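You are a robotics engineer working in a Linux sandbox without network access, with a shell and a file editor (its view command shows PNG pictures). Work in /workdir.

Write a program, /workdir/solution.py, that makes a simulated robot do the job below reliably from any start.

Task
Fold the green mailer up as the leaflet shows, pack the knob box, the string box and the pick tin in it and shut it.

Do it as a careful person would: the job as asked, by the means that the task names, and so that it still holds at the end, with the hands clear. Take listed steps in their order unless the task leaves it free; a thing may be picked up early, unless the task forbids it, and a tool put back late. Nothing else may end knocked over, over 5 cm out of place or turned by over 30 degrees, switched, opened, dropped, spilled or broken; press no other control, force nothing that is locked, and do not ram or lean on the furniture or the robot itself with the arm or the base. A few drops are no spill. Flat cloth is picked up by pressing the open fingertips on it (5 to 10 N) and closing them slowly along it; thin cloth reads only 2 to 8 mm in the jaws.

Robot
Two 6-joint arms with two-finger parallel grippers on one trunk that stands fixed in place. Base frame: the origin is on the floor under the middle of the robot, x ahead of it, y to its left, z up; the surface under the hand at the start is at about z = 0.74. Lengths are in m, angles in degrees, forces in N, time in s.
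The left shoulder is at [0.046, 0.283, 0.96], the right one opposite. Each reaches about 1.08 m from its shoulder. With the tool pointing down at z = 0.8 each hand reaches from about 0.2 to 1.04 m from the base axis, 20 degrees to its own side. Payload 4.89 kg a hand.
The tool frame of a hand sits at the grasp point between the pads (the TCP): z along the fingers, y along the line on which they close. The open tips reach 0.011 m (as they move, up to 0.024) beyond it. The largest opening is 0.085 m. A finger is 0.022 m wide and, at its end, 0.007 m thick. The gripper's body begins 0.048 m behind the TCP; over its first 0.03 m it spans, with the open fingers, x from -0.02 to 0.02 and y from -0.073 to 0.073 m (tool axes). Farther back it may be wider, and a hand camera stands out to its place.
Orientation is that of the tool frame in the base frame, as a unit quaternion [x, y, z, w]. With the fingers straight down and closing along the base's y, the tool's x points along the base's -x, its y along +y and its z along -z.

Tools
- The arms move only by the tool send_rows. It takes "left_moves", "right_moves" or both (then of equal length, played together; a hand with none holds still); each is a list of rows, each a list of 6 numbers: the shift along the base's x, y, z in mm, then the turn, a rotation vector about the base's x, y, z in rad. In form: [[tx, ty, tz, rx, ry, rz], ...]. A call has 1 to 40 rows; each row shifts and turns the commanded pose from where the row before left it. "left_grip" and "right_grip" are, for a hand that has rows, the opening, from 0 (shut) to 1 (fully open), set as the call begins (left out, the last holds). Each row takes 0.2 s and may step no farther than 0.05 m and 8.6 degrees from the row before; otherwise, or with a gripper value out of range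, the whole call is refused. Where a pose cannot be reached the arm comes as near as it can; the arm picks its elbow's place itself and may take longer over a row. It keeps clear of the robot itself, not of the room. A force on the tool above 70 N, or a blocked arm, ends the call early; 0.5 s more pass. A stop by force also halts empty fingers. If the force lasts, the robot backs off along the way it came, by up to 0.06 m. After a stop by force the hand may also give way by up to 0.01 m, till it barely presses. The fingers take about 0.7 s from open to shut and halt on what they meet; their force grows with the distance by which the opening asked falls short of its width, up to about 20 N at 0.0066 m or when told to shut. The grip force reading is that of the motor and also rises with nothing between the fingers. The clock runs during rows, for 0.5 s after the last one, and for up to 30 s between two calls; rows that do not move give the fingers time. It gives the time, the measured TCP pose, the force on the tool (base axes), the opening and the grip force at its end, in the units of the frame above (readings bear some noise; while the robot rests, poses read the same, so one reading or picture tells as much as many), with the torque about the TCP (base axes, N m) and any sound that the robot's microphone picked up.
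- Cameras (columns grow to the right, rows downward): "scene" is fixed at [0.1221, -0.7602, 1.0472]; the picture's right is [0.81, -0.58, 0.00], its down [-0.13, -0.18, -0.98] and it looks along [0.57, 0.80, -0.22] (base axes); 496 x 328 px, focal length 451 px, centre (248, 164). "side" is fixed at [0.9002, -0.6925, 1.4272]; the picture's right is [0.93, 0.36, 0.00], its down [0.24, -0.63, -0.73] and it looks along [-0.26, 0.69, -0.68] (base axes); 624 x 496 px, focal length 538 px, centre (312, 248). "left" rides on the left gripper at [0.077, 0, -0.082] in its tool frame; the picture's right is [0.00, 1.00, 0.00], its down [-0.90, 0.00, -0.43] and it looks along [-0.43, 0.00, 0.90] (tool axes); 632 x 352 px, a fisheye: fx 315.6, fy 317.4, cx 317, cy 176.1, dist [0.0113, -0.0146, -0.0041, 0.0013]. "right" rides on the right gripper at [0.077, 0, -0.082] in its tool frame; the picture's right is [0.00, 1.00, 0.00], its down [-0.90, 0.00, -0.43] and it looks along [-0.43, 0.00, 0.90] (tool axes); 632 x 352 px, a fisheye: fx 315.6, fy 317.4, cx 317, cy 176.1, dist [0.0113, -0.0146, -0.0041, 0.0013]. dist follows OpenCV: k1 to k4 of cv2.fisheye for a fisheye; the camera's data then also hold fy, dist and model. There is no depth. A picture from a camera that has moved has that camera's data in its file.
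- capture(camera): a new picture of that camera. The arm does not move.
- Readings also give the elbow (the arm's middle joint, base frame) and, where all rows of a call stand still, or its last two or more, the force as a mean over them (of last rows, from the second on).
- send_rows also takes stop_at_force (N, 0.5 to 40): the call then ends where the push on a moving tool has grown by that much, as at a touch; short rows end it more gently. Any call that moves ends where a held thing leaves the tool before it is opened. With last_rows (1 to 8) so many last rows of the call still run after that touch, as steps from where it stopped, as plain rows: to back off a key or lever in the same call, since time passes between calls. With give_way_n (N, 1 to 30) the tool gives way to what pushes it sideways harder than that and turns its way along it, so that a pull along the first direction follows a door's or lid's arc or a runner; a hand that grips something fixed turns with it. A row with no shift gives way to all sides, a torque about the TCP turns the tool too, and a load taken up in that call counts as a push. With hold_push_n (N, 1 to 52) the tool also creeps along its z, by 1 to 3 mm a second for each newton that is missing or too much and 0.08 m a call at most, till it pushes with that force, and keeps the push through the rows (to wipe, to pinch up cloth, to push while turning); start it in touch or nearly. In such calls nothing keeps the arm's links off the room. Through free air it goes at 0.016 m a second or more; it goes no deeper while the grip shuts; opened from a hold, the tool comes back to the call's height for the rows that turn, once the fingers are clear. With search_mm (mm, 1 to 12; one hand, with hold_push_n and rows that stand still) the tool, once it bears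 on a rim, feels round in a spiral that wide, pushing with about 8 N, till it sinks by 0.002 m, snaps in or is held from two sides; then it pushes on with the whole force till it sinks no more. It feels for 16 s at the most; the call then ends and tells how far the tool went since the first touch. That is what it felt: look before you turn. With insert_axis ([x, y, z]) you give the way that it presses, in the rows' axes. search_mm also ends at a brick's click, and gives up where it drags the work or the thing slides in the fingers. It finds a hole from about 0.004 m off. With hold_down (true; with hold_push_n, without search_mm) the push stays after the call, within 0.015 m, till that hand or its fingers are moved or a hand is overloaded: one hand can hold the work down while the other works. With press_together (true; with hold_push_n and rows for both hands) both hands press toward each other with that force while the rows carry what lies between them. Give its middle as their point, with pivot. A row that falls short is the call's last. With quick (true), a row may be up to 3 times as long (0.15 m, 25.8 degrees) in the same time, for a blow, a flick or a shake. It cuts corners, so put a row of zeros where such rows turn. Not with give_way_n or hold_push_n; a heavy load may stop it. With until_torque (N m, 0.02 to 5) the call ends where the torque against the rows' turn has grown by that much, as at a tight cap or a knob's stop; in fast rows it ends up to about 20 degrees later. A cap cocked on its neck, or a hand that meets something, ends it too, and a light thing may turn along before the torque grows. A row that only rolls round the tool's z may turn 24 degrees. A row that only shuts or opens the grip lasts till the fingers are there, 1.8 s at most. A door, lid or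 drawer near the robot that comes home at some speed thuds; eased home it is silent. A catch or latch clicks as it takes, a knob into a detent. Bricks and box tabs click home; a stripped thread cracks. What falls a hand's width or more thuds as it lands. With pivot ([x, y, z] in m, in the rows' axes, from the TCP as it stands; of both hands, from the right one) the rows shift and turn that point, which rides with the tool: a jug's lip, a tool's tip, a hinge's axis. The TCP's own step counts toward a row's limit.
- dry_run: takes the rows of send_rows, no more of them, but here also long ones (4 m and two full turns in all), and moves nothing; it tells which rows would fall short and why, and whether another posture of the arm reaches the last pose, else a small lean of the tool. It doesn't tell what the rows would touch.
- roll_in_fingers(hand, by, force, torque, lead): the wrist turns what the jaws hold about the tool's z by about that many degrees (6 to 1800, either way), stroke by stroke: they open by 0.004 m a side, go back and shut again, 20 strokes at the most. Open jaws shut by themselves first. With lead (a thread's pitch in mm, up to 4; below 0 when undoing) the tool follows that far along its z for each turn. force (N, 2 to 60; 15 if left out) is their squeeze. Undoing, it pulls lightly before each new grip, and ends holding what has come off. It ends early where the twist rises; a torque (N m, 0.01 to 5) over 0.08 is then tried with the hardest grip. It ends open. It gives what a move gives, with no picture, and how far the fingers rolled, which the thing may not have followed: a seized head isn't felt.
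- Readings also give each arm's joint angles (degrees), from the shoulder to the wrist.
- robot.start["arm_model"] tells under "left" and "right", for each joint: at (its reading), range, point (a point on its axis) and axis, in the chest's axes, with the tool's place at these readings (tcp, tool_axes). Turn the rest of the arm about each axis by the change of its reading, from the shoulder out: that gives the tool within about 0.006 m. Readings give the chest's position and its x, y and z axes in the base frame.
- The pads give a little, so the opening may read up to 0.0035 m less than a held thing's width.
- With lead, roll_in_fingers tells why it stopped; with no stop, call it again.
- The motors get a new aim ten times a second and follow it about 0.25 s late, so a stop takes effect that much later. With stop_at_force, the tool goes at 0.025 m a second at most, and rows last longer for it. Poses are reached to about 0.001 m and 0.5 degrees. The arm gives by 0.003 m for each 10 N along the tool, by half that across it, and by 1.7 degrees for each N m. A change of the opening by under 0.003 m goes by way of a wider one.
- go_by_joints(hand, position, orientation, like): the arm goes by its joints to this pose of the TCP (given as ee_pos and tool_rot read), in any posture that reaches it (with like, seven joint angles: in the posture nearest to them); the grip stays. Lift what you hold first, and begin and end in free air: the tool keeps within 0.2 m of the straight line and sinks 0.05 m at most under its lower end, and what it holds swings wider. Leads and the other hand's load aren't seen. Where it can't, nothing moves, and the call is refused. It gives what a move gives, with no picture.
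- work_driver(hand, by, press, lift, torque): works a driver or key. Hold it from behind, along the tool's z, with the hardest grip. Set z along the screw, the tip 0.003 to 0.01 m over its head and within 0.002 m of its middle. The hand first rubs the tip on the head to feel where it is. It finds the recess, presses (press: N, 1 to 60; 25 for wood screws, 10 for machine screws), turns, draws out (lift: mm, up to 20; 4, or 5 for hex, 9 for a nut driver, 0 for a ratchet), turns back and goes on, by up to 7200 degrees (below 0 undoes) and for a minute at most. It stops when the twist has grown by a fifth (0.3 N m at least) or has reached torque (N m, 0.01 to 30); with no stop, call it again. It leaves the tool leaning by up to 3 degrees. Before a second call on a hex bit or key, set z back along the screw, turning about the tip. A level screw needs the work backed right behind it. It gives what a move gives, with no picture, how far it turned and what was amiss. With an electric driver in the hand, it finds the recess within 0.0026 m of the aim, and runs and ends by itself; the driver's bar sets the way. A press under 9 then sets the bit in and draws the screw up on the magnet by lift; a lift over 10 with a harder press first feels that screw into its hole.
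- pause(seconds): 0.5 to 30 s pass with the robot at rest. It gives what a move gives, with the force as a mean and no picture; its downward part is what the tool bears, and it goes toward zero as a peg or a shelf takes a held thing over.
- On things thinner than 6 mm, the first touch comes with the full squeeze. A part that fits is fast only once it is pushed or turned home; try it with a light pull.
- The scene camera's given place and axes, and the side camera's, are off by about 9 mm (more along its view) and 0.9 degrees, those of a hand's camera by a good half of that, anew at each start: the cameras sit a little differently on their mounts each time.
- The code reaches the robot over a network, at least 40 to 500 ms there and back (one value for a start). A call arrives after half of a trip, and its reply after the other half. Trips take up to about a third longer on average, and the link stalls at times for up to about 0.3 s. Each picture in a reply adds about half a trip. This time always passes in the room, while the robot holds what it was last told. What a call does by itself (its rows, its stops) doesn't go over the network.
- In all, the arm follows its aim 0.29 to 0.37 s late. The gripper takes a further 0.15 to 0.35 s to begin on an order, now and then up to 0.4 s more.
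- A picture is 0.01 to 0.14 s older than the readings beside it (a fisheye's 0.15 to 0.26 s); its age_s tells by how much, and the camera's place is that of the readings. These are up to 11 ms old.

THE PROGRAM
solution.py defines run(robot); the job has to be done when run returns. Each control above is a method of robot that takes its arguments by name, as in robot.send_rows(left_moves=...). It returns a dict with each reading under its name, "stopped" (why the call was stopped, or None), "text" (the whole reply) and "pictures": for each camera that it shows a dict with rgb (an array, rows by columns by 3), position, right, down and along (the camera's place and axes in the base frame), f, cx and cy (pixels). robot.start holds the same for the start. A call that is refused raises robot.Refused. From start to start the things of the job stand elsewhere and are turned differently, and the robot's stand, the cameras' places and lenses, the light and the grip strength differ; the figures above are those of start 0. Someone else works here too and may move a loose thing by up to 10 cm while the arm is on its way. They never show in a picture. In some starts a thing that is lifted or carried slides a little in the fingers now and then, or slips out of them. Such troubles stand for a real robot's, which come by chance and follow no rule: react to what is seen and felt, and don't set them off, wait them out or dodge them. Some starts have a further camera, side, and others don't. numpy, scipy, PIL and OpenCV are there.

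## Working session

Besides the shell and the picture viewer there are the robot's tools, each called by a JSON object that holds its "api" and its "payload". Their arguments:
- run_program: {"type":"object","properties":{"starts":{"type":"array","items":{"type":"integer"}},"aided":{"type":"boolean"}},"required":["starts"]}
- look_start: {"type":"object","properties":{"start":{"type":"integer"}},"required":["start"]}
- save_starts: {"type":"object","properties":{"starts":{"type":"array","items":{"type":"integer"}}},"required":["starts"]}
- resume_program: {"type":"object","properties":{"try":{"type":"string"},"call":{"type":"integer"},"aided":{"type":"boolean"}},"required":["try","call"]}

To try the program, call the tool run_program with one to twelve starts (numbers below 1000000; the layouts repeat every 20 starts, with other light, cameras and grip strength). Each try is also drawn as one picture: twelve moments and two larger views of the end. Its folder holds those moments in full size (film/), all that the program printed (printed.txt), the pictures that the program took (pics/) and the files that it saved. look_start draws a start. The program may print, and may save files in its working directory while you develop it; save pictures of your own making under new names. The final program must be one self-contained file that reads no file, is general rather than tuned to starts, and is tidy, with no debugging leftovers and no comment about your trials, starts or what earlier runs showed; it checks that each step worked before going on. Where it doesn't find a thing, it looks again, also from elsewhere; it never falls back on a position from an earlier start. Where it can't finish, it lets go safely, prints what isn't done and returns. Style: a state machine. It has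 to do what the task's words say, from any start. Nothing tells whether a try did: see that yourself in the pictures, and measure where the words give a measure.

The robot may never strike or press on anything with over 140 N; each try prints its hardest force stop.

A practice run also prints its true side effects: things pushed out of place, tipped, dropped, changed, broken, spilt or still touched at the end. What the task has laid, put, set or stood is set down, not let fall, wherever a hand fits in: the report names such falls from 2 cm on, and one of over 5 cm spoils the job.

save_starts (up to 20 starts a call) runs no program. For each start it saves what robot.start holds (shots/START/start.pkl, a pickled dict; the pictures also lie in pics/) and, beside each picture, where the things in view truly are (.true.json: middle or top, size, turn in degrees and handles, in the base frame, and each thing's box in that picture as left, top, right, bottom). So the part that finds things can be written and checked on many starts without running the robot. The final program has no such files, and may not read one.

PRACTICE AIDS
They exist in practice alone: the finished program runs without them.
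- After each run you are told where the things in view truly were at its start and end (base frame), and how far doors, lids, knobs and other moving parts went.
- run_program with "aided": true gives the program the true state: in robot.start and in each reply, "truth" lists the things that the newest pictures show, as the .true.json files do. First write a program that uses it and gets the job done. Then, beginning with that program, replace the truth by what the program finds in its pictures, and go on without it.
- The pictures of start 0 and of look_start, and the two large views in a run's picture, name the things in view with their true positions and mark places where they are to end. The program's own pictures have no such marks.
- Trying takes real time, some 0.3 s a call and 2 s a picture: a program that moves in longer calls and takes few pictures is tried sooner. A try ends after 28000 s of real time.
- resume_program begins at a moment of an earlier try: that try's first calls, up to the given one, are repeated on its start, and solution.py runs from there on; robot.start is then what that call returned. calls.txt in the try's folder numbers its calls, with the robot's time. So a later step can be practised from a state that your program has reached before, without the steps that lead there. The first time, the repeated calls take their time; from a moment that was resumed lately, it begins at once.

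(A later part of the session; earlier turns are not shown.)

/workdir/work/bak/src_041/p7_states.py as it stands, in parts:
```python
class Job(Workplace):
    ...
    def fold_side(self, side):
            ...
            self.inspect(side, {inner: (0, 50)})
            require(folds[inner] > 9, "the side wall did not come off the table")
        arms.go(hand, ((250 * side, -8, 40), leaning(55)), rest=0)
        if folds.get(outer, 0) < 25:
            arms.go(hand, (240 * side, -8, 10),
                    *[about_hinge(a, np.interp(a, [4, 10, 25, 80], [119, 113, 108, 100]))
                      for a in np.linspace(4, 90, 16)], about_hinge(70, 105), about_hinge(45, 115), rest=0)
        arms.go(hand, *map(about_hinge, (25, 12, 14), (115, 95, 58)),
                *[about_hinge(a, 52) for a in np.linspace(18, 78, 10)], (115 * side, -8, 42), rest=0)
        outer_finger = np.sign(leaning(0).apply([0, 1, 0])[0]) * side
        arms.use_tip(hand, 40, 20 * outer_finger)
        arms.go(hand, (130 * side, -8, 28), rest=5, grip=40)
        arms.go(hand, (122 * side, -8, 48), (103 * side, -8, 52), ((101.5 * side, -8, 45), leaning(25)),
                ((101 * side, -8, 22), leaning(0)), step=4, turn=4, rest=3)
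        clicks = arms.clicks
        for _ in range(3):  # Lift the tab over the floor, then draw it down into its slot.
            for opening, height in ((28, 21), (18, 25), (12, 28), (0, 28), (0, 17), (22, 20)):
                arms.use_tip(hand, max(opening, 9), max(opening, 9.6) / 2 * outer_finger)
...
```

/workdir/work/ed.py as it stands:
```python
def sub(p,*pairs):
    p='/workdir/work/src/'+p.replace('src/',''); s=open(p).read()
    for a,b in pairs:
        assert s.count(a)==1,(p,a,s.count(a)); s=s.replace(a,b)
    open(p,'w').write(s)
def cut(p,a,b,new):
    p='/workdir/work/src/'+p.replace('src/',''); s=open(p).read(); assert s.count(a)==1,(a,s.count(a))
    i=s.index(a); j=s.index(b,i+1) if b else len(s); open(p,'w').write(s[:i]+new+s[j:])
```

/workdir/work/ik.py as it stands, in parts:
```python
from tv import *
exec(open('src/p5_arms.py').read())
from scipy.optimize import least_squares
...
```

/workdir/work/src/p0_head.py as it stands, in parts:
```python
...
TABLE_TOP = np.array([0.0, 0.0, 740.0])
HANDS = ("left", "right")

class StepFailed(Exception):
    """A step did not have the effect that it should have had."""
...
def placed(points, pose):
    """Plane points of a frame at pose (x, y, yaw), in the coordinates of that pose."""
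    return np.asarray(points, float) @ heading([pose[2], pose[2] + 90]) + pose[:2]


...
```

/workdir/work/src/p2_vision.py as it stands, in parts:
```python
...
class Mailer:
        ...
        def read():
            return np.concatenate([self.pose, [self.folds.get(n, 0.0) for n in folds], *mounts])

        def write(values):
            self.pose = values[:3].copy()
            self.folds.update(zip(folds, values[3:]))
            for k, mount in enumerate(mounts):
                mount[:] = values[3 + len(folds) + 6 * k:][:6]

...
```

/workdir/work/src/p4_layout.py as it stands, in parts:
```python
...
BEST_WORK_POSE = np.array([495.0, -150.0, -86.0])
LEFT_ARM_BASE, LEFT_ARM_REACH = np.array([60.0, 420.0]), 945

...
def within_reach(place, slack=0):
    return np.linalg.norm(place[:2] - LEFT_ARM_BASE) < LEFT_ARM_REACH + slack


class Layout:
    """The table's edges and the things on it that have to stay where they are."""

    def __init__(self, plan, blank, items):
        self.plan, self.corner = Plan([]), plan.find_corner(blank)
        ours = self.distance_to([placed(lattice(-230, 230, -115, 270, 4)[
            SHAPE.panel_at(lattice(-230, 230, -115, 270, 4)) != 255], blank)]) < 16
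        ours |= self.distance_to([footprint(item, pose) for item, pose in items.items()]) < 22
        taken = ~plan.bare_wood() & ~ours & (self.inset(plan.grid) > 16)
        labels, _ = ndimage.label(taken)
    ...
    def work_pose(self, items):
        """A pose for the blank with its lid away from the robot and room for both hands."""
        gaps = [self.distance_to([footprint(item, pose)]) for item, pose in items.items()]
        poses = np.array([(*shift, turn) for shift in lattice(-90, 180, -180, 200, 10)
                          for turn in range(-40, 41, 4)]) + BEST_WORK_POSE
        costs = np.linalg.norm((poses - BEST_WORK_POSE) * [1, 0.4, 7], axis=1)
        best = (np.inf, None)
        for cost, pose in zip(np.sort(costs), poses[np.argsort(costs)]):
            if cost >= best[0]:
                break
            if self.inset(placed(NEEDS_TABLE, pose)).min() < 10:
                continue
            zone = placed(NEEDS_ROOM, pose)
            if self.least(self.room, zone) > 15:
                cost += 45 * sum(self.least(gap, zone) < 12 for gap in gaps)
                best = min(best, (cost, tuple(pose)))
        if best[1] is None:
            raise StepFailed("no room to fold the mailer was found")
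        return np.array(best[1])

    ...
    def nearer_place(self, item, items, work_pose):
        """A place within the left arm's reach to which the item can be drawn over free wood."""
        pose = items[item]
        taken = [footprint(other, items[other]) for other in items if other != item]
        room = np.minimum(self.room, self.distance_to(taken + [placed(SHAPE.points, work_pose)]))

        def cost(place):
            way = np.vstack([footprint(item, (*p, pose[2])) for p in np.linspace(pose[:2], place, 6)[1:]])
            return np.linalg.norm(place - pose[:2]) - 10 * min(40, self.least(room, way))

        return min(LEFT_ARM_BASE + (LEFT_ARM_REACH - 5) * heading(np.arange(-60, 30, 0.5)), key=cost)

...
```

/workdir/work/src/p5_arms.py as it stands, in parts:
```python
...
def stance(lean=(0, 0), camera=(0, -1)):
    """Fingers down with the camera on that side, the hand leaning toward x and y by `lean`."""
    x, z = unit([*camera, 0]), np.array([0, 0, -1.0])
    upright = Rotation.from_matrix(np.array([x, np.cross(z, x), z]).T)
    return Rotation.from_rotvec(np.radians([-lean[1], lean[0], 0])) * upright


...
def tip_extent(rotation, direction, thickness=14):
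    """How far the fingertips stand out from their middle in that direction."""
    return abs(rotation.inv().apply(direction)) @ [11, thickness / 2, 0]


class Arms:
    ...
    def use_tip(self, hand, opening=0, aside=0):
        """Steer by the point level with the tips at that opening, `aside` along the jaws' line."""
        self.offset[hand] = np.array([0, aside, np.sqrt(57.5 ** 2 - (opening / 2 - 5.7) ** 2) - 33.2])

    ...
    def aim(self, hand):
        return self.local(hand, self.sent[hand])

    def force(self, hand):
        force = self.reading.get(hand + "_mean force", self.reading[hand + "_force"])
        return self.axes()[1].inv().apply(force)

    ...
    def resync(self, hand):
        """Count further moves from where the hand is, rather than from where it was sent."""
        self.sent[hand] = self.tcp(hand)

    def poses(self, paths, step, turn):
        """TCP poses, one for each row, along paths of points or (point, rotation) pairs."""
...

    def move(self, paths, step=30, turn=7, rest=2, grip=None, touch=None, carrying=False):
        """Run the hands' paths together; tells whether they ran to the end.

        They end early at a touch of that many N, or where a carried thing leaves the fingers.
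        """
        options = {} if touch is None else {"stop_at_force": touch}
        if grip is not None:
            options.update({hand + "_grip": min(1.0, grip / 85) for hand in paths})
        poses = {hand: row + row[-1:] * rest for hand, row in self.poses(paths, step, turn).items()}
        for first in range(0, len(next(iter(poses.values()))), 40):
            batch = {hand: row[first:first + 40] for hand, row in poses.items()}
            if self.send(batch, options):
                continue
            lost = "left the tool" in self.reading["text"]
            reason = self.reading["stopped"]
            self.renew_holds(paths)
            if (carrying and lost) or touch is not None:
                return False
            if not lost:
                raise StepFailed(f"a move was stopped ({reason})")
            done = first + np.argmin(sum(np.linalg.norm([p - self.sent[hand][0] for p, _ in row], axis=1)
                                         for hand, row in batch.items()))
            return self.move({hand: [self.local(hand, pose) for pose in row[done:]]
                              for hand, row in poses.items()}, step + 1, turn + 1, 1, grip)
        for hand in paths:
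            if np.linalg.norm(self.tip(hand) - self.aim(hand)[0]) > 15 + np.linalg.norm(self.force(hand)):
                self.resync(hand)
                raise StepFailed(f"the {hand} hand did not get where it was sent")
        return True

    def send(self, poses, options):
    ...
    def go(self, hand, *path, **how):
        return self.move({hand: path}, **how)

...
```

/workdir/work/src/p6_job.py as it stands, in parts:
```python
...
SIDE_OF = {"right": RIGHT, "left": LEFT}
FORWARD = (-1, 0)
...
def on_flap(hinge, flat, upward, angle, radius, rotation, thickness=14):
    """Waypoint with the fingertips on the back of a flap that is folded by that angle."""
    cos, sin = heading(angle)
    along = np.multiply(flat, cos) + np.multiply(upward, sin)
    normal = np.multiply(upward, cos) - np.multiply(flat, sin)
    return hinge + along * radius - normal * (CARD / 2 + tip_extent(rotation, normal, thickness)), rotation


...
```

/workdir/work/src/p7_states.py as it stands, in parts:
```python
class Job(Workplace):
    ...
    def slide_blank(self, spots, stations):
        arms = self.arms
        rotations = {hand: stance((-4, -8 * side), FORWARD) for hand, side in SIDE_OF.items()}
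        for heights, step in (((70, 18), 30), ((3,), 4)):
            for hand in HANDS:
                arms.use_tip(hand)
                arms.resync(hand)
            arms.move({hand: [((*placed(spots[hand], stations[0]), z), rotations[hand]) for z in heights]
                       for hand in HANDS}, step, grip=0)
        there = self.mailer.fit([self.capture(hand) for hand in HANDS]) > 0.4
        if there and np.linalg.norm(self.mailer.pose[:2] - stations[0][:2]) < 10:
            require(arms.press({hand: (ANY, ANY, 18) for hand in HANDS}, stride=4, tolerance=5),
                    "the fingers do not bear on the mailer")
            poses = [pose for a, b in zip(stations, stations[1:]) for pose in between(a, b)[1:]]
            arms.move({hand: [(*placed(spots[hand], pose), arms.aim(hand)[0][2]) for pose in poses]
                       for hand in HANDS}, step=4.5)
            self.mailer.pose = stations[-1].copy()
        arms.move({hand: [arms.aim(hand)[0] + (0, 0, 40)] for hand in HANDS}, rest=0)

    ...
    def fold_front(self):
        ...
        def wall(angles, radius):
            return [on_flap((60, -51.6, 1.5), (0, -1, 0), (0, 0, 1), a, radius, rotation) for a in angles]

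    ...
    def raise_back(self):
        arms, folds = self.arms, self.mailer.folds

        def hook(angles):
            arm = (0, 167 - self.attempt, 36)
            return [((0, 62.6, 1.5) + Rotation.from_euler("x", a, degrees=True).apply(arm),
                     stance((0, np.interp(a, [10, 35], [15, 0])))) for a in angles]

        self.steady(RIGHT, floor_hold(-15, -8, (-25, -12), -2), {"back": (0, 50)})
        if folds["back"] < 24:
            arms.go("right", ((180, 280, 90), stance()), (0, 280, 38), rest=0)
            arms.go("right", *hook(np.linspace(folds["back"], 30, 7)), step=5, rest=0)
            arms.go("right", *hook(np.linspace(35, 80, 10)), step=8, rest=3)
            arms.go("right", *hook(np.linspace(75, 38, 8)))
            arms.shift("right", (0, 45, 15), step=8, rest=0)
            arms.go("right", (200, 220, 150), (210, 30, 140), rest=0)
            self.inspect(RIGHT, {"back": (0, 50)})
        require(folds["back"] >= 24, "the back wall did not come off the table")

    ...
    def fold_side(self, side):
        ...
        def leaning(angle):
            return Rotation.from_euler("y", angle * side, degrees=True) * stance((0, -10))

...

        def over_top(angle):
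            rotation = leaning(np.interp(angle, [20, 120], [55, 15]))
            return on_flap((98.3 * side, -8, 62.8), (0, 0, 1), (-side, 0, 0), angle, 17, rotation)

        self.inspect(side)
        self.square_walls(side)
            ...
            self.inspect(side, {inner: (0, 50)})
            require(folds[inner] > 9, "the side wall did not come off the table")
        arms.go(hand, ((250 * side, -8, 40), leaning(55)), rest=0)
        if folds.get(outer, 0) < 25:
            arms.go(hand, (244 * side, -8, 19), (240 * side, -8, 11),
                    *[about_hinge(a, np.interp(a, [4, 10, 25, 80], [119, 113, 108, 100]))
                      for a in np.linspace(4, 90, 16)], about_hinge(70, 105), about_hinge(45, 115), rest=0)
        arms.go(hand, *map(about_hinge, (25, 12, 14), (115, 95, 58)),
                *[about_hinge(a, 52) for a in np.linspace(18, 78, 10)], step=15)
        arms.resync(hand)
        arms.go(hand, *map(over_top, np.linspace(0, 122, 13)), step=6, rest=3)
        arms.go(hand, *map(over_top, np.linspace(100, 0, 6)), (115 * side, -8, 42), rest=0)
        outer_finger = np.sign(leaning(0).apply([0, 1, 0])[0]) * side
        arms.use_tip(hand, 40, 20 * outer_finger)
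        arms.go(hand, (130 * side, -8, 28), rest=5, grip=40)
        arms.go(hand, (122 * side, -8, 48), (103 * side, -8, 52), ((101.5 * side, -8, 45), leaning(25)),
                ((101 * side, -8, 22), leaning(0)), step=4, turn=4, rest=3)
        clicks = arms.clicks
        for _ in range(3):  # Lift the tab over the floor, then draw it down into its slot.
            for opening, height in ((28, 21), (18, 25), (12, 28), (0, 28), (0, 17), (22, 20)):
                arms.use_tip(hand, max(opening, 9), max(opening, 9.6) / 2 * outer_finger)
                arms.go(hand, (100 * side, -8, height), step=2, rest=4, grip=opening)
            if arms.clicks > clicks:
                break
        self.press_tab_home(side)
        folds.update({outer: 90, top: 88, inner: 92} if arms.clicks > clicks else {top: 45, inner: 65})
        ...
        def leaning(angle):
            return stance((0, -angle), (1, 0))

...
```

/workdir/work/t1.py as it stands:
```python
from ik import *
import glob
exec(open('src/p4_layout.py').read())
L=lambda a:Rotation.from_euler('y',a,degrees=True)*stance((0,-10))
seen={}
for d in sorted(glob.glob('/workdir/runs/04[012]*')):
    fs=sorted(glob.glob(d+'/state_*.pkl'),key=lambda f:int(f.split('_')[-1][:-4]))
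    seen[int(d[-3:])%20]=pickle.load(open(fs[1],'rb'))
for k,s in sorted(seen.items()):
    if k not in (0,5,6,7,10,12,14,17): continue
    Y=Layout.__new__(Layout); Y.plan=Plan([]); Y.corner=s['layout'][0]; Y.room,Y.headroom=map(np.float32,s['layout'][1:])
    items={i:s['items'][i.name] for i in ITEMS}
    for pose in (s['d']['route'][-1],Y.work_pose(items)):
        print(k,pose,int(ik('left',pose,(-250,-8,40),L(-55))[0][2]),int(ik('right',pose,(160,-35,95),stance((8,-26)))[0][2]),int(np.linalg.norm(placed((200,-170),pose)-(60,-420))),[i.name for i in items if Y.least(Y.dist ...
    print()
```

```bash
cd /workdir/work; cat > e1.py <<'E'
from ed import *
sub('p7_states.py',
('''        def over_top(angle):
            rotation = leaning(np.interp(angle, [20, 120], [55, 15]))
            return on_flap((98.3 * side, -8, 62.8), (0, 0, 1), (-side, 0, 0), angle, 17, rotation)

''',''),
('''np.linspace(18, 78, 10)], step=15)
        arms.resync(hand)
        arms.go(hand, *map(over_top, np.linspace(0, 122, 13)), step=6, rest=3)
        arms.go(hand, *map(over_top, np.linspace(100, 0, 6)), (115 * side, -8, 42), rest=0)
''','''np.linspace(18, 78, 10)], (115 * side, -8, 42), rest=0)
'''),
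('''        arms.use_tip(hand, 40, 20 * outer_finger)
        arms.go(hand, (130 * side, -8, 28), rest=5, grip=40)
        arms.go(hand, (122 * side, -8, 48), (103 * side, -8, 52), ((101.5 * side, -8, 45), leaning(25)),
                ((101 * side, -8, 22), leaning(0)), step=4, turn=4, rest=3)
''','''        arms.use_tip(hand, 28, 14 * outer_finger)
        arms.go(hand, (124 * side, -8, 34), rest=5, grip=28)
        arms.resync(hand)
        roll = ((121, 49, 55), (102, 50, 55), (101, 45, 45), (101, 36, 42), (100.5, 21, 0))
        arms.go(hand, *[((x * side, -8, z), leaning(lean)) for x, z, lean in roll], step=4, turn=4, rest=3)
'''),
('''            arm = (0, 167 - self.attempt, 36)
            return [((0, 62.6, 1.5) + Rotation.from_euler("x", a, degrees=True).apply(arm),
                     stance((0, np.interp(a, [10, 35], [15, 0])))) for a in angles]
''','''            arm = (0, 161.5 - 2 * self.attempt, 25)
            return [(0, 62.6, 1.5) + Rotation.from_euler("x", a, degrees=True).apply(arm) for a in angles]
'''),
('''(0, 280, 38), rest=0)
            arms.go("right", *hook(np.linspace(folds["back"], 30, 7)), step=5, rest=0)
            arms.go("right", *hook(np.linspace(35, 80, 10)), step=8, rest=3)
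''','''(0, 280, 28), rest=0)
            arms.go("right", *hook(np.linspace(folds["back"], 80, 17)), step=8, rest=3)
'''),
('''        rotations = {hand: stance((-4, -8 * side), FORWARD) for hand, side in SIDE_OF.items()}
        for heights, step in (((70, 18), 30), ((3,), 4)):
''','''
        def over_spot(hand, pose, height):
            """Close to its arm's base the hand leans away, or the elbow would fold too far."""
            spot = placed(spots[hand], pose)
            lean = np.interp(np.linalg.norm(spot - ARM_BASE[hand]), [260, 380], [18, -4])
            rotation = stance((lean, -8 * SIDE_OF[hand]), FORWARD)
            return (*spot, height + tip_extent(rotation, UP)), rotation

        for heights, step in (((68, 16), 30), ((1.3,), 4)):
'''),
('''            arms.move({hand: [((*placed(spots[hand], stations[0]), z), rotations[hand]) for z in heights]
                       for hand in HANDS}, step, grip=0)
''','''            arms.move({hand: [over_spot(hand, stations[0], z) for z in heights] for hand in HANDS}, step, grip=0)
'''),
('''            arms.move({hand: [(*placed(spots[hand], pose), arms.aim(hand)[0][2]) for pose in poses]
                       for hand in HANDS}, step=4.5)
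''','''            level = {hand: arms.aim(hand)[0][2] - tip_extent(arms.aim(hand)[1], UP) for hand in HANDS}
            arms.move({hand: [over_spot(hand, pose, level[hand]) for pose in poses] for hand in HANDS}, step=4.5)
'''))
sub('p0_head.py',('HANDS = (','UP = (0, 0, 1)\nHANDS = ('))
sub('p4_layout.py',
('LEFT_ARM_BASE, LEFT_ARM_REACH = np.array([60.0, 420.0]), 945','ARM_BASE = {"left": np.array([60.0, 420.0]), "right": np.array([60.0, -420.0])}\nARM_REACH = 945'),
('place[:2] - LEFT_ARM_BASE) < LEFT_ARM_REACH','place[:2] - ARM_BASE["left"]) < ARM_REACH'),
('LEFT_ARM_BASE + (LEFT_ARM_REACH - 5)','ARM_BASE["left"] + (ARM_REACH - 5)'),
('''                cost += 45 * sum(self.least(gap, zone) < 12 for gap in gaps)
''','''                cost += 45 * sum(self.least(gap, zone) < 12 for gap in gaps) + 4 * crampedness(pose)
'''),
('''class Layout:
''','''def crampedness(pose):
    """By how much the wrists would come too close to their arms' bases at that work pose."""
    return sum(max(0, least - np.linalg.norm(placed(wrist, pose) - ARM_BASE[hand]))
               for hand, wrist, least in (("left", (-500, -50), 325), ("right", (200, -170), 270)))


class Layout:
'''))
sub('p5_arms.py',
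('''        for hand in HANDS:
            self.resync(hand)
        if still:
            self.send(self.poses(still, 30, 7), {})
''','''        for tries_left in (2, 1, 0):
            for hand in HANDS:
                self.resync(hand)
            if not (still and tries_left) or self.send(self.poses(still, 4, 7), {}):
                return
'''),
('''            if not lost:
                raise StepFailed(f"a move was stopped ({reason})")
''','''            hindered = any(hand + " hand" in reason or np.linalg.norm(self.force(hand)) > 10 for hand in paths)
            if (hindered and not lost) or not resumes:
                raise StepFailed(f"a move was stopped ({reason})")
'''),
('touch=None, carrying=False):','touch=None, carrying=False, resumes=4):'),
('''        They end early at a touch of that many N, or where a carried thing leaves the fingers.
''','''        They end early at a touch of that many N, or where a carried thing leaves the fingers.
        After a stop that did not hinder these hands, they go on from where they are.
'''),
('step + 1, turn + 1, 1, grip)','step + 1, turn + 1, 1, grip,\n                             carrying=carrying, resumes=resumes - 1)'))
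for f in ('src/p6_job.py','src/p7_states.py'):
    s=open(f).read().replace('(0, 0, 1)','UP'); open(f,'w').write(s)
E
python e1.py && python t1.py; python mk.py --fails 5 --extra x1.py
```

```text
0 [ 491.8 -203.3  -86. ] 140 154 276 [] | 0 [ 491.8 -203.3  -86. ] 140 154 276 [] | 
5 [ 462.9 -164.4  -86. ] 147 157 251 ['string box'] | 5 [ 482.1 -125.4  -86. ] 148 153 279 ['string box', 'pick tin'] | 
6 [462.9 -66.9 -82. ] 158 151 293 ['knob box'] | 6 [472.5 -37.7 -86. ] 152 149 308 ['string box', 'knob box'] | 
7 [433.9 -86.4 -86. ] 157 158 250 ['string box'] | 7 [453.2 -66.9 -90. ] 149 155 270 ['string box', 'pick tin'] | 
10 [ 472.5 -213.1  -86. ] 141 156 256 [] | 10 [ 472.5 -213.1  -86. ] 141 156 256 [] | 
12 [ 472.5 -174.1  -86. ] 145 156 259 ['string box'] | 12 [ 491.8 -154.6  -86. ] 144 153 281 ['string box', 'knob box'] | 
14 [ 491.8 -222.8  -86. ] 138 154 276 [] | 14 [ 491.8 -222.8  -86. ] 138 154 276 [] | 
17 [ 453.2 -115.6  -82. ] 157 155 265 ['knob box'] | 17 [ 491.8 -115.6  -86. ] 147 151 291 ['string box', 'knob box'] | 
```

{"api": "run_program", "payload": {"starts": [100,102,105,106,107,108,112,113,114,117,118,119], "aided": true}}

```text
start 100: the program ran to its end; ended at 1317 s after 584 calls; force stops 1, the hardest at 70 N; side effects: none; picture: runs/043_start100/film.png
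truly, at the start (base frame, m): green mailer middle [0.695, -0.131, 0.741], turned 134.0 degrees; knob box middle [0.563, 0.145, 0.751], turned 85.0 degrees; green mailer inside top [0.692, -0.134, 0.743], turned 134.0 degrees; string box middle [0.674, 0.119, 0.749], turned 151.0 degrees; pick tin middle [0.766, 0.03, 0.748], turned 64.0 degrees; tailpiece middle [0.66, 0.22, 0.746], turned -93.0 degrees; thumbwheel middle [0.79, 0.21, 0.765], turned -90.0 degrees; saddle bridge middle [0.66, 0.283, 0.747], turned -87.0 degrees; dome knob middle [0.76, 0.283, 0.749], turned -90.0 degrees; thumbwheel middle [0.83, 0.21, 0.765], turned -90.0 degrees; dome knob middle [0.818, 0.283, 0.749], turned -90.0 degrees; thumbwheel block middle [0.83, 0.21, 0.754], turned -90.0 degrees; switch tip middle [0.87, 0.21, 0.763], turned -90.0 degrees; green mailer left lid wing middle [0.654, -0.322, 0.741], turned to 0.0 degrees (shut 90.0, open 0.0); dome knob middle [0.876, 0.283, 0.749], turned -90.0 degrees; green mailer left back ear middle [0.718, -0.271, 0.741], turned to 0.0 degrees (shut 90.0, open 0.0)
truly, at the end (base frame, m): green mailer middle [0.491, -0.209, 0.741], turned -88.0 degrees; knob box middle [0.501, -0.199, 0.762], turned -179.0 degrees; green mailer inside top [0.495, -0.209, 0.743], turned -88.0 degrees; string box middle [0.499, -0.249, 0.752], turned -175.0 degrees; pick tin middle [0.495, -0.157, 0.751], turned 1.0 degrees; green mailer right wall top middle [0.493, -0.304, 0.802], turned to 90.7 degrees (shut 90.0, open 0.0); green mailer left wall top middle [0.488, -0.114, 0.803], turned to 87.9 degrees (shut 90.0, open 0.0); green mailer right front ear middle [0.464, -0.305, 0.771], turned to 89.4 degrees (shut 90.0, open 0.0); green mailer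 left front ear middle [0.459, -0.115, 0.771], turned to 89.4 degrees (shut 90.0, open 0.0); green mailer right outer wall middle [0.493, -0.308, 0.772], turned to 89.5 degrees (shut 90.0, open 0.0); green mailer left outer wall middle [0.488, -0.111, 0.772], turned to 89.5 degrees (shut 90.0, open 0.0); green mailer right lid wing middle [0.494, -0.296, 0.778], turned to 91.5 degrees (shut 90.0, open 0.0); green mailer right inner wall middle [0.493, -0.301, 0.773], turned to 88.7 degrees (shut 90.0, open 0.0); green mailer left lid wing middle [0.489, -0.123, 0.778], turned to 92.1 degrees (shut 90.0, open 0.0); green mailer left inner wall middle [0.488, -0.118, 0.773], turned to 91.4 degrees (shut 90.0, open 0.0); green mailer left back ear middle [0.516, -0.113, 0.77], turned to 89.5 degrees (shut 90.0, open 0.0)
truly, parts that move: green mailer left lid wing turns from 90 (shut) to 0 (open) degrees: 0 at the start, 0 to 170.7 on the way, 92.1 at the end; green mailer left back ear turns from 90 (shut) to 0 (open) degrees: 0 at the start, -68.6 to 167.2 on the way, 89.5 at the end; green mailer lid turns from 90 (shut) to 0 (open) degrees: -0 at the start, -15.9 to 91 on the way, 90.8 at the end; green mailer tuck flap turns from 90 (shut) to 0 (open) degrees: -0 at the start, -0 to 119.9 on the way, 88.8 at the end; green mailer right lid wing turns from 90 (shut) to 0 (open) degrees: 0 at the start, -0.1 to 160.7 on the way, 91.5 at the end; green mailer right inner wall turns from 90 (shut) to 0 (open) degrees: -0 at the start, -0 to 110.7 on the way, 88.7 at the end; green mailer right wall top turns from 90 (shut) to 0 (open) degrees: -0 at the start, -0.4 to 98.1 on the way, 90.7 at the end; green mailer right front ear turns from 90 (shut) to 0 (open) degrees: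 -0 at the start, -74.2 to 171.9 on the way, 89.4 at the end
Could not make room for the lid's wings: a move was stopped (stopped in row 8 (left hand): the force on the tool passed its limit at 70 N (the readings are from after the stop); the commanded pose is now the measured one).
undone []

start 102: the program ran to its end; ended at 1227 s after 622 calls; force stops 0; side effects: none; picture: runs/043_start102/film.png
truly, at the start (base frame, m): green mailer middle [0.721, -0.076, 0.741], turned 75.0 degrees; knob box middle [0.962, -0.126, 0.751], turned -82.0 degrees; green mailer inside top [0.717, -0.074, 0.743], turned 75.0 degrees; string box middle [0.679, 0.175, 0.749], turned 74.0 degrees; pick tin middle [0.913, 0.027, 0.748], turned -16.0 degrees; green mailer left inner wall middle [0.67, -0.265, 0.741], turned to -0.0 degrees (shut 90.0, open 0.0); green mailer left wall top middle [0.679, -0.233, 0.741], turned to -0.0 degrees (shut 90.0, open 0.0); green mailer left outer wall middle [0.687, -0.2, 0.741], turned to -0.0 degrees (shut 90.0, open 0.0); green mailer left front ear middle [0.768, -0.21, 0.741], turned to -0.0 degrees (shut 90.0, open 0.0); leaflet middle [0.978, -0.326, 0.888], turned -135.0 degrees; green mailer left back ear middle [0.613, -0.168, 0.741], turned to 0.0 degrees (shut 90.0, open 0.0); green mailer right lid wing middle [0.592, 0.072, 0.741], turned to 0.0 degrees (shut 90.0, open 0.0); green mailer right back ear middle [0.673, 0.059, 0.741], turned to 0.0 degrees (shut 90.0, open 0.0); green mailer left lid wing middle [0.536, -0.139, 0.741], turned to 0.0 degrees (shut 90.0, open 0.0); green mailer right inner wall middle [0.772, 0.114, 0.741], turned to -0.0 degrees (shut 90.0, open 0.0); green mailer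 front wall middle [0.8, -0.097, 0.741], turned to 0.0 degrees (shut 90.0, open 0.0)
truly, at the end (base frame, m): green mailer middle [0.52, -0.142, 0.741], turned -85.0 degrees; knob box middle [0.526, -0.113, 0.763], turned 4.0 degrees; green mailer inside top [0.524, -0.141, 0.743], turned -85.0 degrees; string box middle [0.533, -0.173, 0.752], turned -175.0 degrees; pick tin middle [0.525, -0.075, 0.751], turned 4.0 degrees; green mailer left wall top middle [0.512, -0.047, 0.803], turned to 87.2 degrees (shut 90.0, open 0.0); green mailer right wall top middle [0.527, -0.236, 0.803], turned to 87.9 degrees (shut 90.0, open 0.0); green mailer left lid wing middle [0.509, -0.056, 0.79], turned to 92.1 degrees (shut 90.0, open 0.0); green mailer left front ear middle [0.48, -0.049, 0.772], turned to 89.4 degrees (shut 90.0, open 0.0); green mailer left outer wall middle [0.511, -0.043, 0.772], turned to 89.5 degrees (shut 90.0, open 0.0); green mailer right lid wing middle [0.523, -0.227, 0.79], turned to 94.0 degrees (shut 90.0, open 0.0); green mailer right front ear middle [0.496, -0.239, 0.772], turned to 89.4 degrees (shut 90.0, open 0.0); green mailer left inner wall middle [0.512, -0.05, 0.773], turned to 92.1 degrees (shut 90.0, open 0.0); green mailer right outer wall middle [0.528, -0.24, 0.772], turned to 89.5 degrees (shut 90.0, open 0.0); green mailer right inner wall middle [0.527, -0.233, 0.773], turned to 91.5 degrees (shut 90.0, open 0.0); green mailer left back ear middle [0.54, -0.044, 0.77], turned to 89.5 degrees (shut 90.0, open 0.0)
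truly, parts that move: green mailer left inner wall turns from 90 (shut) to 0 (open) degrees: -0 at the start, -0 to 109.1 on the way, 92.1 at the end; green mailer left wall top turns from 90 (shut) to 0 (open) degrees: -0 at the start, -0.4 to 97.9 on the way, 87.2 at the end; green mailer left outer wall turns from 90 (shut) to 0 (open) degrees: -0 at the start, -0.2 to 90.4 on the way, 89.5 at the end; green mailer left front ear turns from 90 (shut) to 0 (open) degrees: -0 at the start, -69 to 165.5 on the way, 89.4 at the end; green mailer left back ear turns from 90 (shut) to 0 (open) degrees: 0 at the start, -69.2 to 166 on the way, 89.5 at the end; green mailer right lid wing turns from 90 (shut) to 0 (open) degrees: 0 at the start, -0.1 to 166.6 on the way, 94 at the end; green mailer right back ear turns from 90 (shut) to 0 (open) degrees: 0 at the start, -69.2 to 170 on the way, 89.5 at the end; green mailer left lid wing turns from 90 (shut) to 0 (open) degrees: 0 at the start, -0.1 to 163 on the way, 92.1 at the end
Could not shut the lid: the lid does not stay shut.
Could not shut the lid: the lid does not stay shut.
Could not shut the lid: the lid does not stay shut.
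undone ['shut the lid']

start 105: the program ran to its end; ended at 1253 s after 539 calls; force stops 0; side effects: none; picture: runs/043_start105/film.png
truly, at the start (base frame, m): green mailer middle [0.509, -0.044, 0.741], turned -144.0 degrees; knob box middle [0.568, 0.183, 0.751], turned -51.0 degrees; green mailer inside top [0.512, -0.047, 0.743], turned -144.0 degrees; string box middle [0.419, 0.13, 0.749], turned -63.0 degrees; pick tin middle [0.777, 0.044, 0.748], turned 73.0 degrees; tailpiece middle [0.56, 0.27, 0.746], turned -93.0 degrees; saddle bridge middle [0.56, 0.333, 0.747], turned -87.0 degrees; thumbwheel middle [0.69, 0.26, 0.765], turned -90.0 degrees; dome knob middle [0.66, 0.333, 0.749], turned -90.0 degrees; green mailer back wall middle [0.558, -0.11, 0.741], turned to -0.0 degrees (shut 90.0, open 0.0); green mailer lid middle [0.606, -0.174, 0.741], turned to -0.0 degrees (shut 90.0, open 0.0); thumbwheel middle [0.73, 0.26, 0.765], turned -90.0 degrees; green mailer right back ear middle [0.462, -0.178, 0.741], turned to 0.0 degrees (shut 90.0, open 0.0); dome knob middle [0.718, 0.333, 0.749], turned -90.0 degrees; green mailer right lid wing middle [0.517, -0.239, 0.741], turned to 0.0 degrees (shut 90.0, open 0.0); thumbwheel block middle [0.73, 0.26, 0.754], turned -90.0 degrees
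truly, at the end (base frame, m): green mailer middle [0.497, -0.153, 0.741], turned -87.0 degrees; knob box middle [0.501, -0.146, 0.762], turned -1.0 degrees; green mailer inside top [0.501, -0.153, 0.743], turned -87.0 degrees; string box middle [0.503, -0.197, 0.752], turned 0.0 degrees; pick tin middle [0.505, -0.102, 0.751], turned 179.0 degrees; green mailer right wall top middle [0.502, -0.248, 0.803], turned to 90.3 degrees (shut 90.0, open 0.0); green mailer left wall top middle [0.491, -0.058, 0.803], turned to 87.0 degrees (shut 90.0, open 0.0); green mailer right front ear middle [0.473, -0.25, 0.771], turned to 89.4 degrees (shut 90.0, open 0.0); green mailer right outer wall middle [0.502, -0.251, 0.772], turned to 89.5 degrees (shut 90.0, open 0.0); green mailer right lid wing middle [0.503, -0.239, 0.778], turned to 92.9 degrees (shut 90.0, open 0.0); green mailer right inner wall middle [0.502, -0.244, 0.773], turned to 89.0 degrees (shut 90.0, open 0.0); green mailer left front ear middle [0.461, -0.06, 0.771], turned to 89.4 degrees (shut 90.0, open 0.0); green mailer left outer wall middle [0.491, -0.055, 0.772], turned to 89.6 degrees (shut 90.0, open 0.0); green mailer left inner wall middle [0.491, -0.062, 0.773], turned to 92.3 degrees (shut 90.0, open 0.0); green mailer left lid wing middle [0.493, -0.067, 0.778], turned to 91.8 degrees (shut 90.0, open 0.0); green mailer right back ear middle [0.53, -0.246, 0.77], turned to 89.5 degrees (shut 90.0, open 0.0)
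truly, parts that move: green mailer back wall turns from 90 (shut) to 0 (open) degrees: -0 at the start, -0 to 156.7 on the way, 91.3 at the end; green mailer lid turns from 90 (shut) to 0 (open) degrees: -0 at the start, -9.7 to 91.3 on the way, 90.9 at the end; green mailer right back ear turns from 90 (shut) to 0 (open) degrees: 0 at the start, -56.4 to 167.2 on the way, 89.5 at the end; green mailer right lid wing turns from 90 (shut) to 0 (open) degrees: 0 at the start, -0.1 to 164.8 on the way, 92.9 at the end; green mailer right outer wall turns from 90 (shut) to 0 (open) degrees: -0 at the start, -0.2 to 90.3 on the way, 89.5 at the end; green mailer left back ear turns from 90 (shut) to 0 (open) degrees: 0 at the start, -56.4 to 166.9 on the way, 89.5 at the end; green mailer tuck flap turns from 90 (shut) to 0 (open) degrees: -0 at the start, -0 to 118.1 on the way, 88.5 at the end; green mailer front wall turns from 90 (shut) to 0 (open) degrees: 0 at the start, 0 to 158.1 on the way, 88.6 at the end
undone []

start 106: the program ran to its end; ended at 1007 s after 491 calls; force stops 0; side effects: none; picture: runs/043_start106/film.png
truly, at the start (base frame, m): green mailer middle [0.66, -0.083, 0.741], turned 71.0 degrees; knob box middle [0.459, 0.192, 0.751], turned -141.0 degrees; green mailer inside top [0.656, -0.082, 0.743], turned 71.0 degrees; string box middle [0.489, 0.293, 0.749], turned -105.0 degrees; pick tin middle [0.725, 0.19, 0.748], turned -100.0 degrees; green mailer left back ear middle [0.546, -0.168, 0.741], turned to 0.0 degrees (shut 90.0, open 0.0); green mailer left lid wing middle [0.471, -0.134, 0.741], turned to 0.0 degrees (shut 90.0, open 0.0); green mailer left wall top middle [0.607, -0.237, 0.741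], turned to -0.0 degrees (shut 90.0, open 0.0); green mailer left outer wall middle [0.618, -0.205, 0.741], turned to -0.0 degrees (shut 90.0, open 0.0); green mailer left inner wall middle [0.597, -0.268, 0.741], turned to -0.0 degrees (shut 90.0, open 0.0); green mailer back wall middle [0.582, -0.057, 0.741], turned to -0.0 degrees (shut 90.0, open 0.0); green mailer lid middle [0.506, -0.031, 0.741], turned to -0.0 degrees (shut 90.0, open 0.0); green mailer left front ear middle [0.698, -0.22, 0.741], turned to -0.0 degrees (shut 90.0, open 0.0); tailpiece middle [0.56, 0.37, 0.746], turned -93.0 degrees; green mailer tuck flap middle [0.434, -0.006, 0.741], turned to -0.0 degrees (shut 90.0, open 0.0); green mailer front wall middle [0.737, -0.109, 0.741], turned to 0.0 degrees (shut 90.0, open 0.0)
truly, at the end (base frame, m): green mailer middle [0.488, -0.064, 0.741], turned -83.0 degrees; knob box middle [0.319, 0.384, 0.751], turned -177.0 degrees; green mailer inside top [0.492, -0.063, 0.743], turned -83.0 degrees; string box middle [0.496, -0.084, 0.752], turned 6.0 degrees; pick tin middle [0.493, -0.003, 0.751], turned 8.0 degrees; green mailer right lid wing middle [0.554, -0.166, 0.852], turned to 0.2 degrees (shut 90.0, open 0.0); green mailer left lid wing middle [0.529, 0.051, 0.852], turned to 0.1 degrees (shut 90.0, open 0.0); green mailer right wall top middle [0.499, -0.158, 0.802], turned to 92.0 degrees (shut 90.0, open 0.0); green mailer left wall top middle [0.477, 0.031, 0.803], turned to 88.3 degrees (shut 90.0, open 0.0); green mailer right front ear middle [0.47, -0.162, 0.771], turned to 89.4 degrees (shut 90.0, open 0.0); green mailer right outer wall middle [0.499, -0.162, 0.772], turned to 89.5 degrees (shut 90.0, open 0.0); green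 mailer left outer wall middle [0.476, 0.034, 0.772], turned to 89.5 degrees (shut 90.0, open 0.0); green mailer left front ear middle [0.448, 0.027, 0.771], turned to 89.4 degrees (shut 90.0, open 0.0); green mailer right inner wall middle [0.498, -0.155, 0.773], turned to 87.4 degrees (shut 90.0, open 0.0); green mailer left inner wall middle [0.477, 0.027, 0.773], turned to 91.1 degrees (shut 90.0, open 0.0); green mailer right back ear middle [0.528, -0.155, 0.771], turned to 89.4 degrees (shut 90.0, open 0.0)
truly, parts that move: green mailer left back ear turns from 90 (shut) to 0 (open) degrees: 0 at the start, -69.7 to 165 on the way, 89.4 at the end; green mailer left lid wing turns from 90 (shut) to 0 (open) degrees: 0 at the start, -0.1 to 0.4 on the way, 0.1 at the end; green mailer left wall top turns from 90 (shut) to 0 (open) degrees: -0 at the start, -0.2 to 99.3 on the way, 88.3 at the end; green mailer left outer wall turns from 90 (shut) to 0 (open) degrees: -0 at the start, -0.2 to 90.4 on the way, 89.5 at the end; green mailer left inner wall turns from 90 (shut) to 0 (open) degrees: -0 at the start, -0 to 99.8 on the way, 91.1 at the end; green mailer back wall turns from 90 (shut) to 0 (open) degrees: -0 at the start, -0.1 to 160.1 on the way, 88.3 at the end; green mailer lid turns from 90 (shut) to 0 (open) degrees: -0 at the start, -16.1 to 33.6 on the way, 0.3 at the end; green mailer left front ear turns from 90 (shut) to 0 (open) degrees: -0 at the start, -68.7 to 166.4 on the way, 89.4 at the end
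Could not make room for the work: the knob box left the fingers.
Could not make room for the work: the left hand did not get where it was sent.
Could not pack the knob box: the left hand did not get where it was sent.
Could not pack the knob box: the left hand did not get where it was sent.
Could not pack the knob box: the left hand did not get where it was sent.
Could not pack the knob box: the left hand did not get where it was sent.
stop

start 107: the program ran to its end; ended at 1097 s after 565 calls; force stops 0; side effects: none; picture: runs/043_start107/film.png
truly, at the start (base frame, m): green mailer middle [0.524, -0.118, 0.741], turned 179.0 degrees; knob box middle [0.771, 0.133, 0.751], turned 107.0 degrees; green mailer inside top [0.524, -0.122, 0.743], turned 179.0 degrees; string box middle [0.52, 0.144, 0.749], turned -153.0 degrees; pick tin middle [0.62, 0.142, 0.748], turned 7.0 degrees; leaflet middle [0.9, -0.209, 0.888], turned -92.0 degrees; green mailer left back ear middle [0.64, -0.202, 0.741], turned to 0.0 degrees (shut 90.0, open 0.0); green mailer left lid wing middle [0.63, -0.283, 0.741], turned to 0.0 degrees (shut 90.0, open 0.0); green mailer left inner wall middle [0.72, -0.123, 0.741], turned to -0.0 degrees (shut 90.0, open 0.0); green mailer left wall top middle [0.687, -0.122, 0.741], turned to -0.0 degrees (shut 90.0, open 0.0); green mailer left outer wall middle [0.653, -0.121, 0.741], turned to -0.0 degrees (shut 90.0, open 0.0); tailpiece middle [0.61, 0.27, 0.746], turned -93.0 degrees; thumbwheel middle [0.74, 0.26, 0.765], turned -90.0 degrees; saddle bridge middle [0.61, 0.333, 0.747], turned -87.0 degrees; green mailer back wall middle [0.523, -0.201, 0.741], turned to -0.0 degrees (shut 90.0, open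 0.0); green mailer lid middle [0.521, -0.281, 0.741], turned to -0.0 degrees (shut 90.0, open 0.0)
truly, at the end (base frame, m): green mailer middle [0.454, -0.073, 0.741], turned -90.0 degrees; knob box middle [0.463, -0.053, 0.772], turned -179.0 degrees; green mailer inside top [0.458, -0.073, 0.743], turned -90.0 degrees; string box middle [0.464, -0.095, 0.752], turned -179.0 degrees; pick tin middle [0.464, -0.016, 0.751], turned 0.0 degrees; green mailer right wall top middle [0.455, -0.169, 0.803], turned to 90.0 degrees (shut 90.0, open 0.0); green mailer left wall top middle [0.453, 0.022, 0.803], turned to 87.8 degrees (shut 90.0, open 0.0); green mailer right front ear middle [0.425, -0.169, 0.771], turned to 89.4 degrees (shut 90.0, open 0.0); green mailer right outer wall middle [0.455, -0.172, 0.772], turned to 89.5 degrees (shut 90.0, open 0.0); green mailer left front ear middle [0.424, 0.022, 0.771], turned to 89.4 degrees (shut 90.0, open 0.0); green mailer left outer wall middle [0.453, 0.025, 0.772], turned to 89.5 degrees (shut 90.0, open 0.0); green mailer right inner wall middle [0.455, -0.165, 0.773], turned to 89.3 degrees (shut 90.0, open 0.0); green mailer right lid wing middle [0.456, -0.158, 0.778], turned to 95.1 degrees (shut 90.0, open 0.0); green mailer left inner wall middle [0.453, 0.018, 0.773], turned to 91.5 degrees (shut 90.0, open 0.0); green mailer left lid wing middle [0.455, 0.013, 0.778], turned to 92.2 degrees (shut 90.0, open 0.0); green mailer right back ear middle [0.483, -0.168, 0.77], turned to 89.5 degrees (shut 90.0, open 0.0)
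truly, parts that move: green mailer left back ear turns from 90 (shut) to 0 (open) degrees: 0 at the start, -63.9 to 169.6 on the way, 89.5 at the end; green mailer left lid wing turns from 90 (shut) to 0 (open) degrees: 0 at the start, 0 to 164 on the way, 92.2 at the end; green mailer left inner wall turns from 90 (shut) to 0 (open) degrees: -0 at the start, -0 to 110.6 on the way, 91.5 at the end; green mailer left wall top turns from 90 (shut) to 0 (open) degrees: -0 at the start, -0.2 to 99.2 on the way, 87.8 at the end; green mailer left outer wall turns from 90 (shut) to 0 (open) degrees: -0 at the start, -0.2 to 90.4 on the way, 89.5 at the end; green mailer back wall turns from 90 (shut) to 0 (open) degrees: -0 at the start, -0.1 to 158.6 on the way, 91.2 at the end; green mailer lid turns from 90 (shut) to 0 (open) degrees: -0 at the start, -13.4 to 91.4 on the way, 91.3 at the end; green mailer right lid wing turns from 90 (shut) to 0 (open) degrees: 0 at the start, -0.1 to 167.5 on the way, 95.1 at the end
undone []

start 108: the program ran to its end; ended at 1102 s after 593 calls; force stops 0; side effects: none; picture: runs/043_start108/film.png
truly, at the start (base frame, m): green mailer middle [0.444, -0.223, 0.741], turned -126.0 degrees; knob box middle [0.736, 0.028, 0.751], turned -93.0 degrees; green mailer inside top [0.447, -0.225, 0.743], turned -126.0 degrees; string box middle [0.592, 0.126, 0.749], turned 99.0 degrees; pick tin middle [0.459, 0.042, 0.748], turned 109.0 degrees; thumbwheel middle [0.69, 0.21, 0.765], turned -90.0 degrees; tailpiece middle [0.56, 0.22, 0.746], turned -93.0 degrees; thumbwheel middle [0.73, 0.21, 0.765], turned -90.0 degrees; green mailer lid middle [0.576, -0.317, 0.741], turned to -0.0 degrees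 (shut 90.0, open 0.0); green mailer right lid wing middle [0.512, -0.406, 0.741], turned to 0.0 degrees (shut 90.0, open 0.0); green mailer tuck flap middle [0.638, -0.362, 0.741], turned to -0.0 degrees (shut 90.0, open 0.0); thumbwheel block middle [0.73, 0.21, 0.754], turned -90.0 degrees; switch tip middle [0.77, 0.21, 0.763], turned -90.0 degrees; dome knob middle [0.66, 0.283, 0.749], turned -90.0 degrees; green mailer back wall middle [0.511, -0.271, 0.741], turned to -0.0 degrees (shut 90.0, open 0.0); saddle bridge middle [0.56, 0.283, 0.747], turned -87.0 degrees
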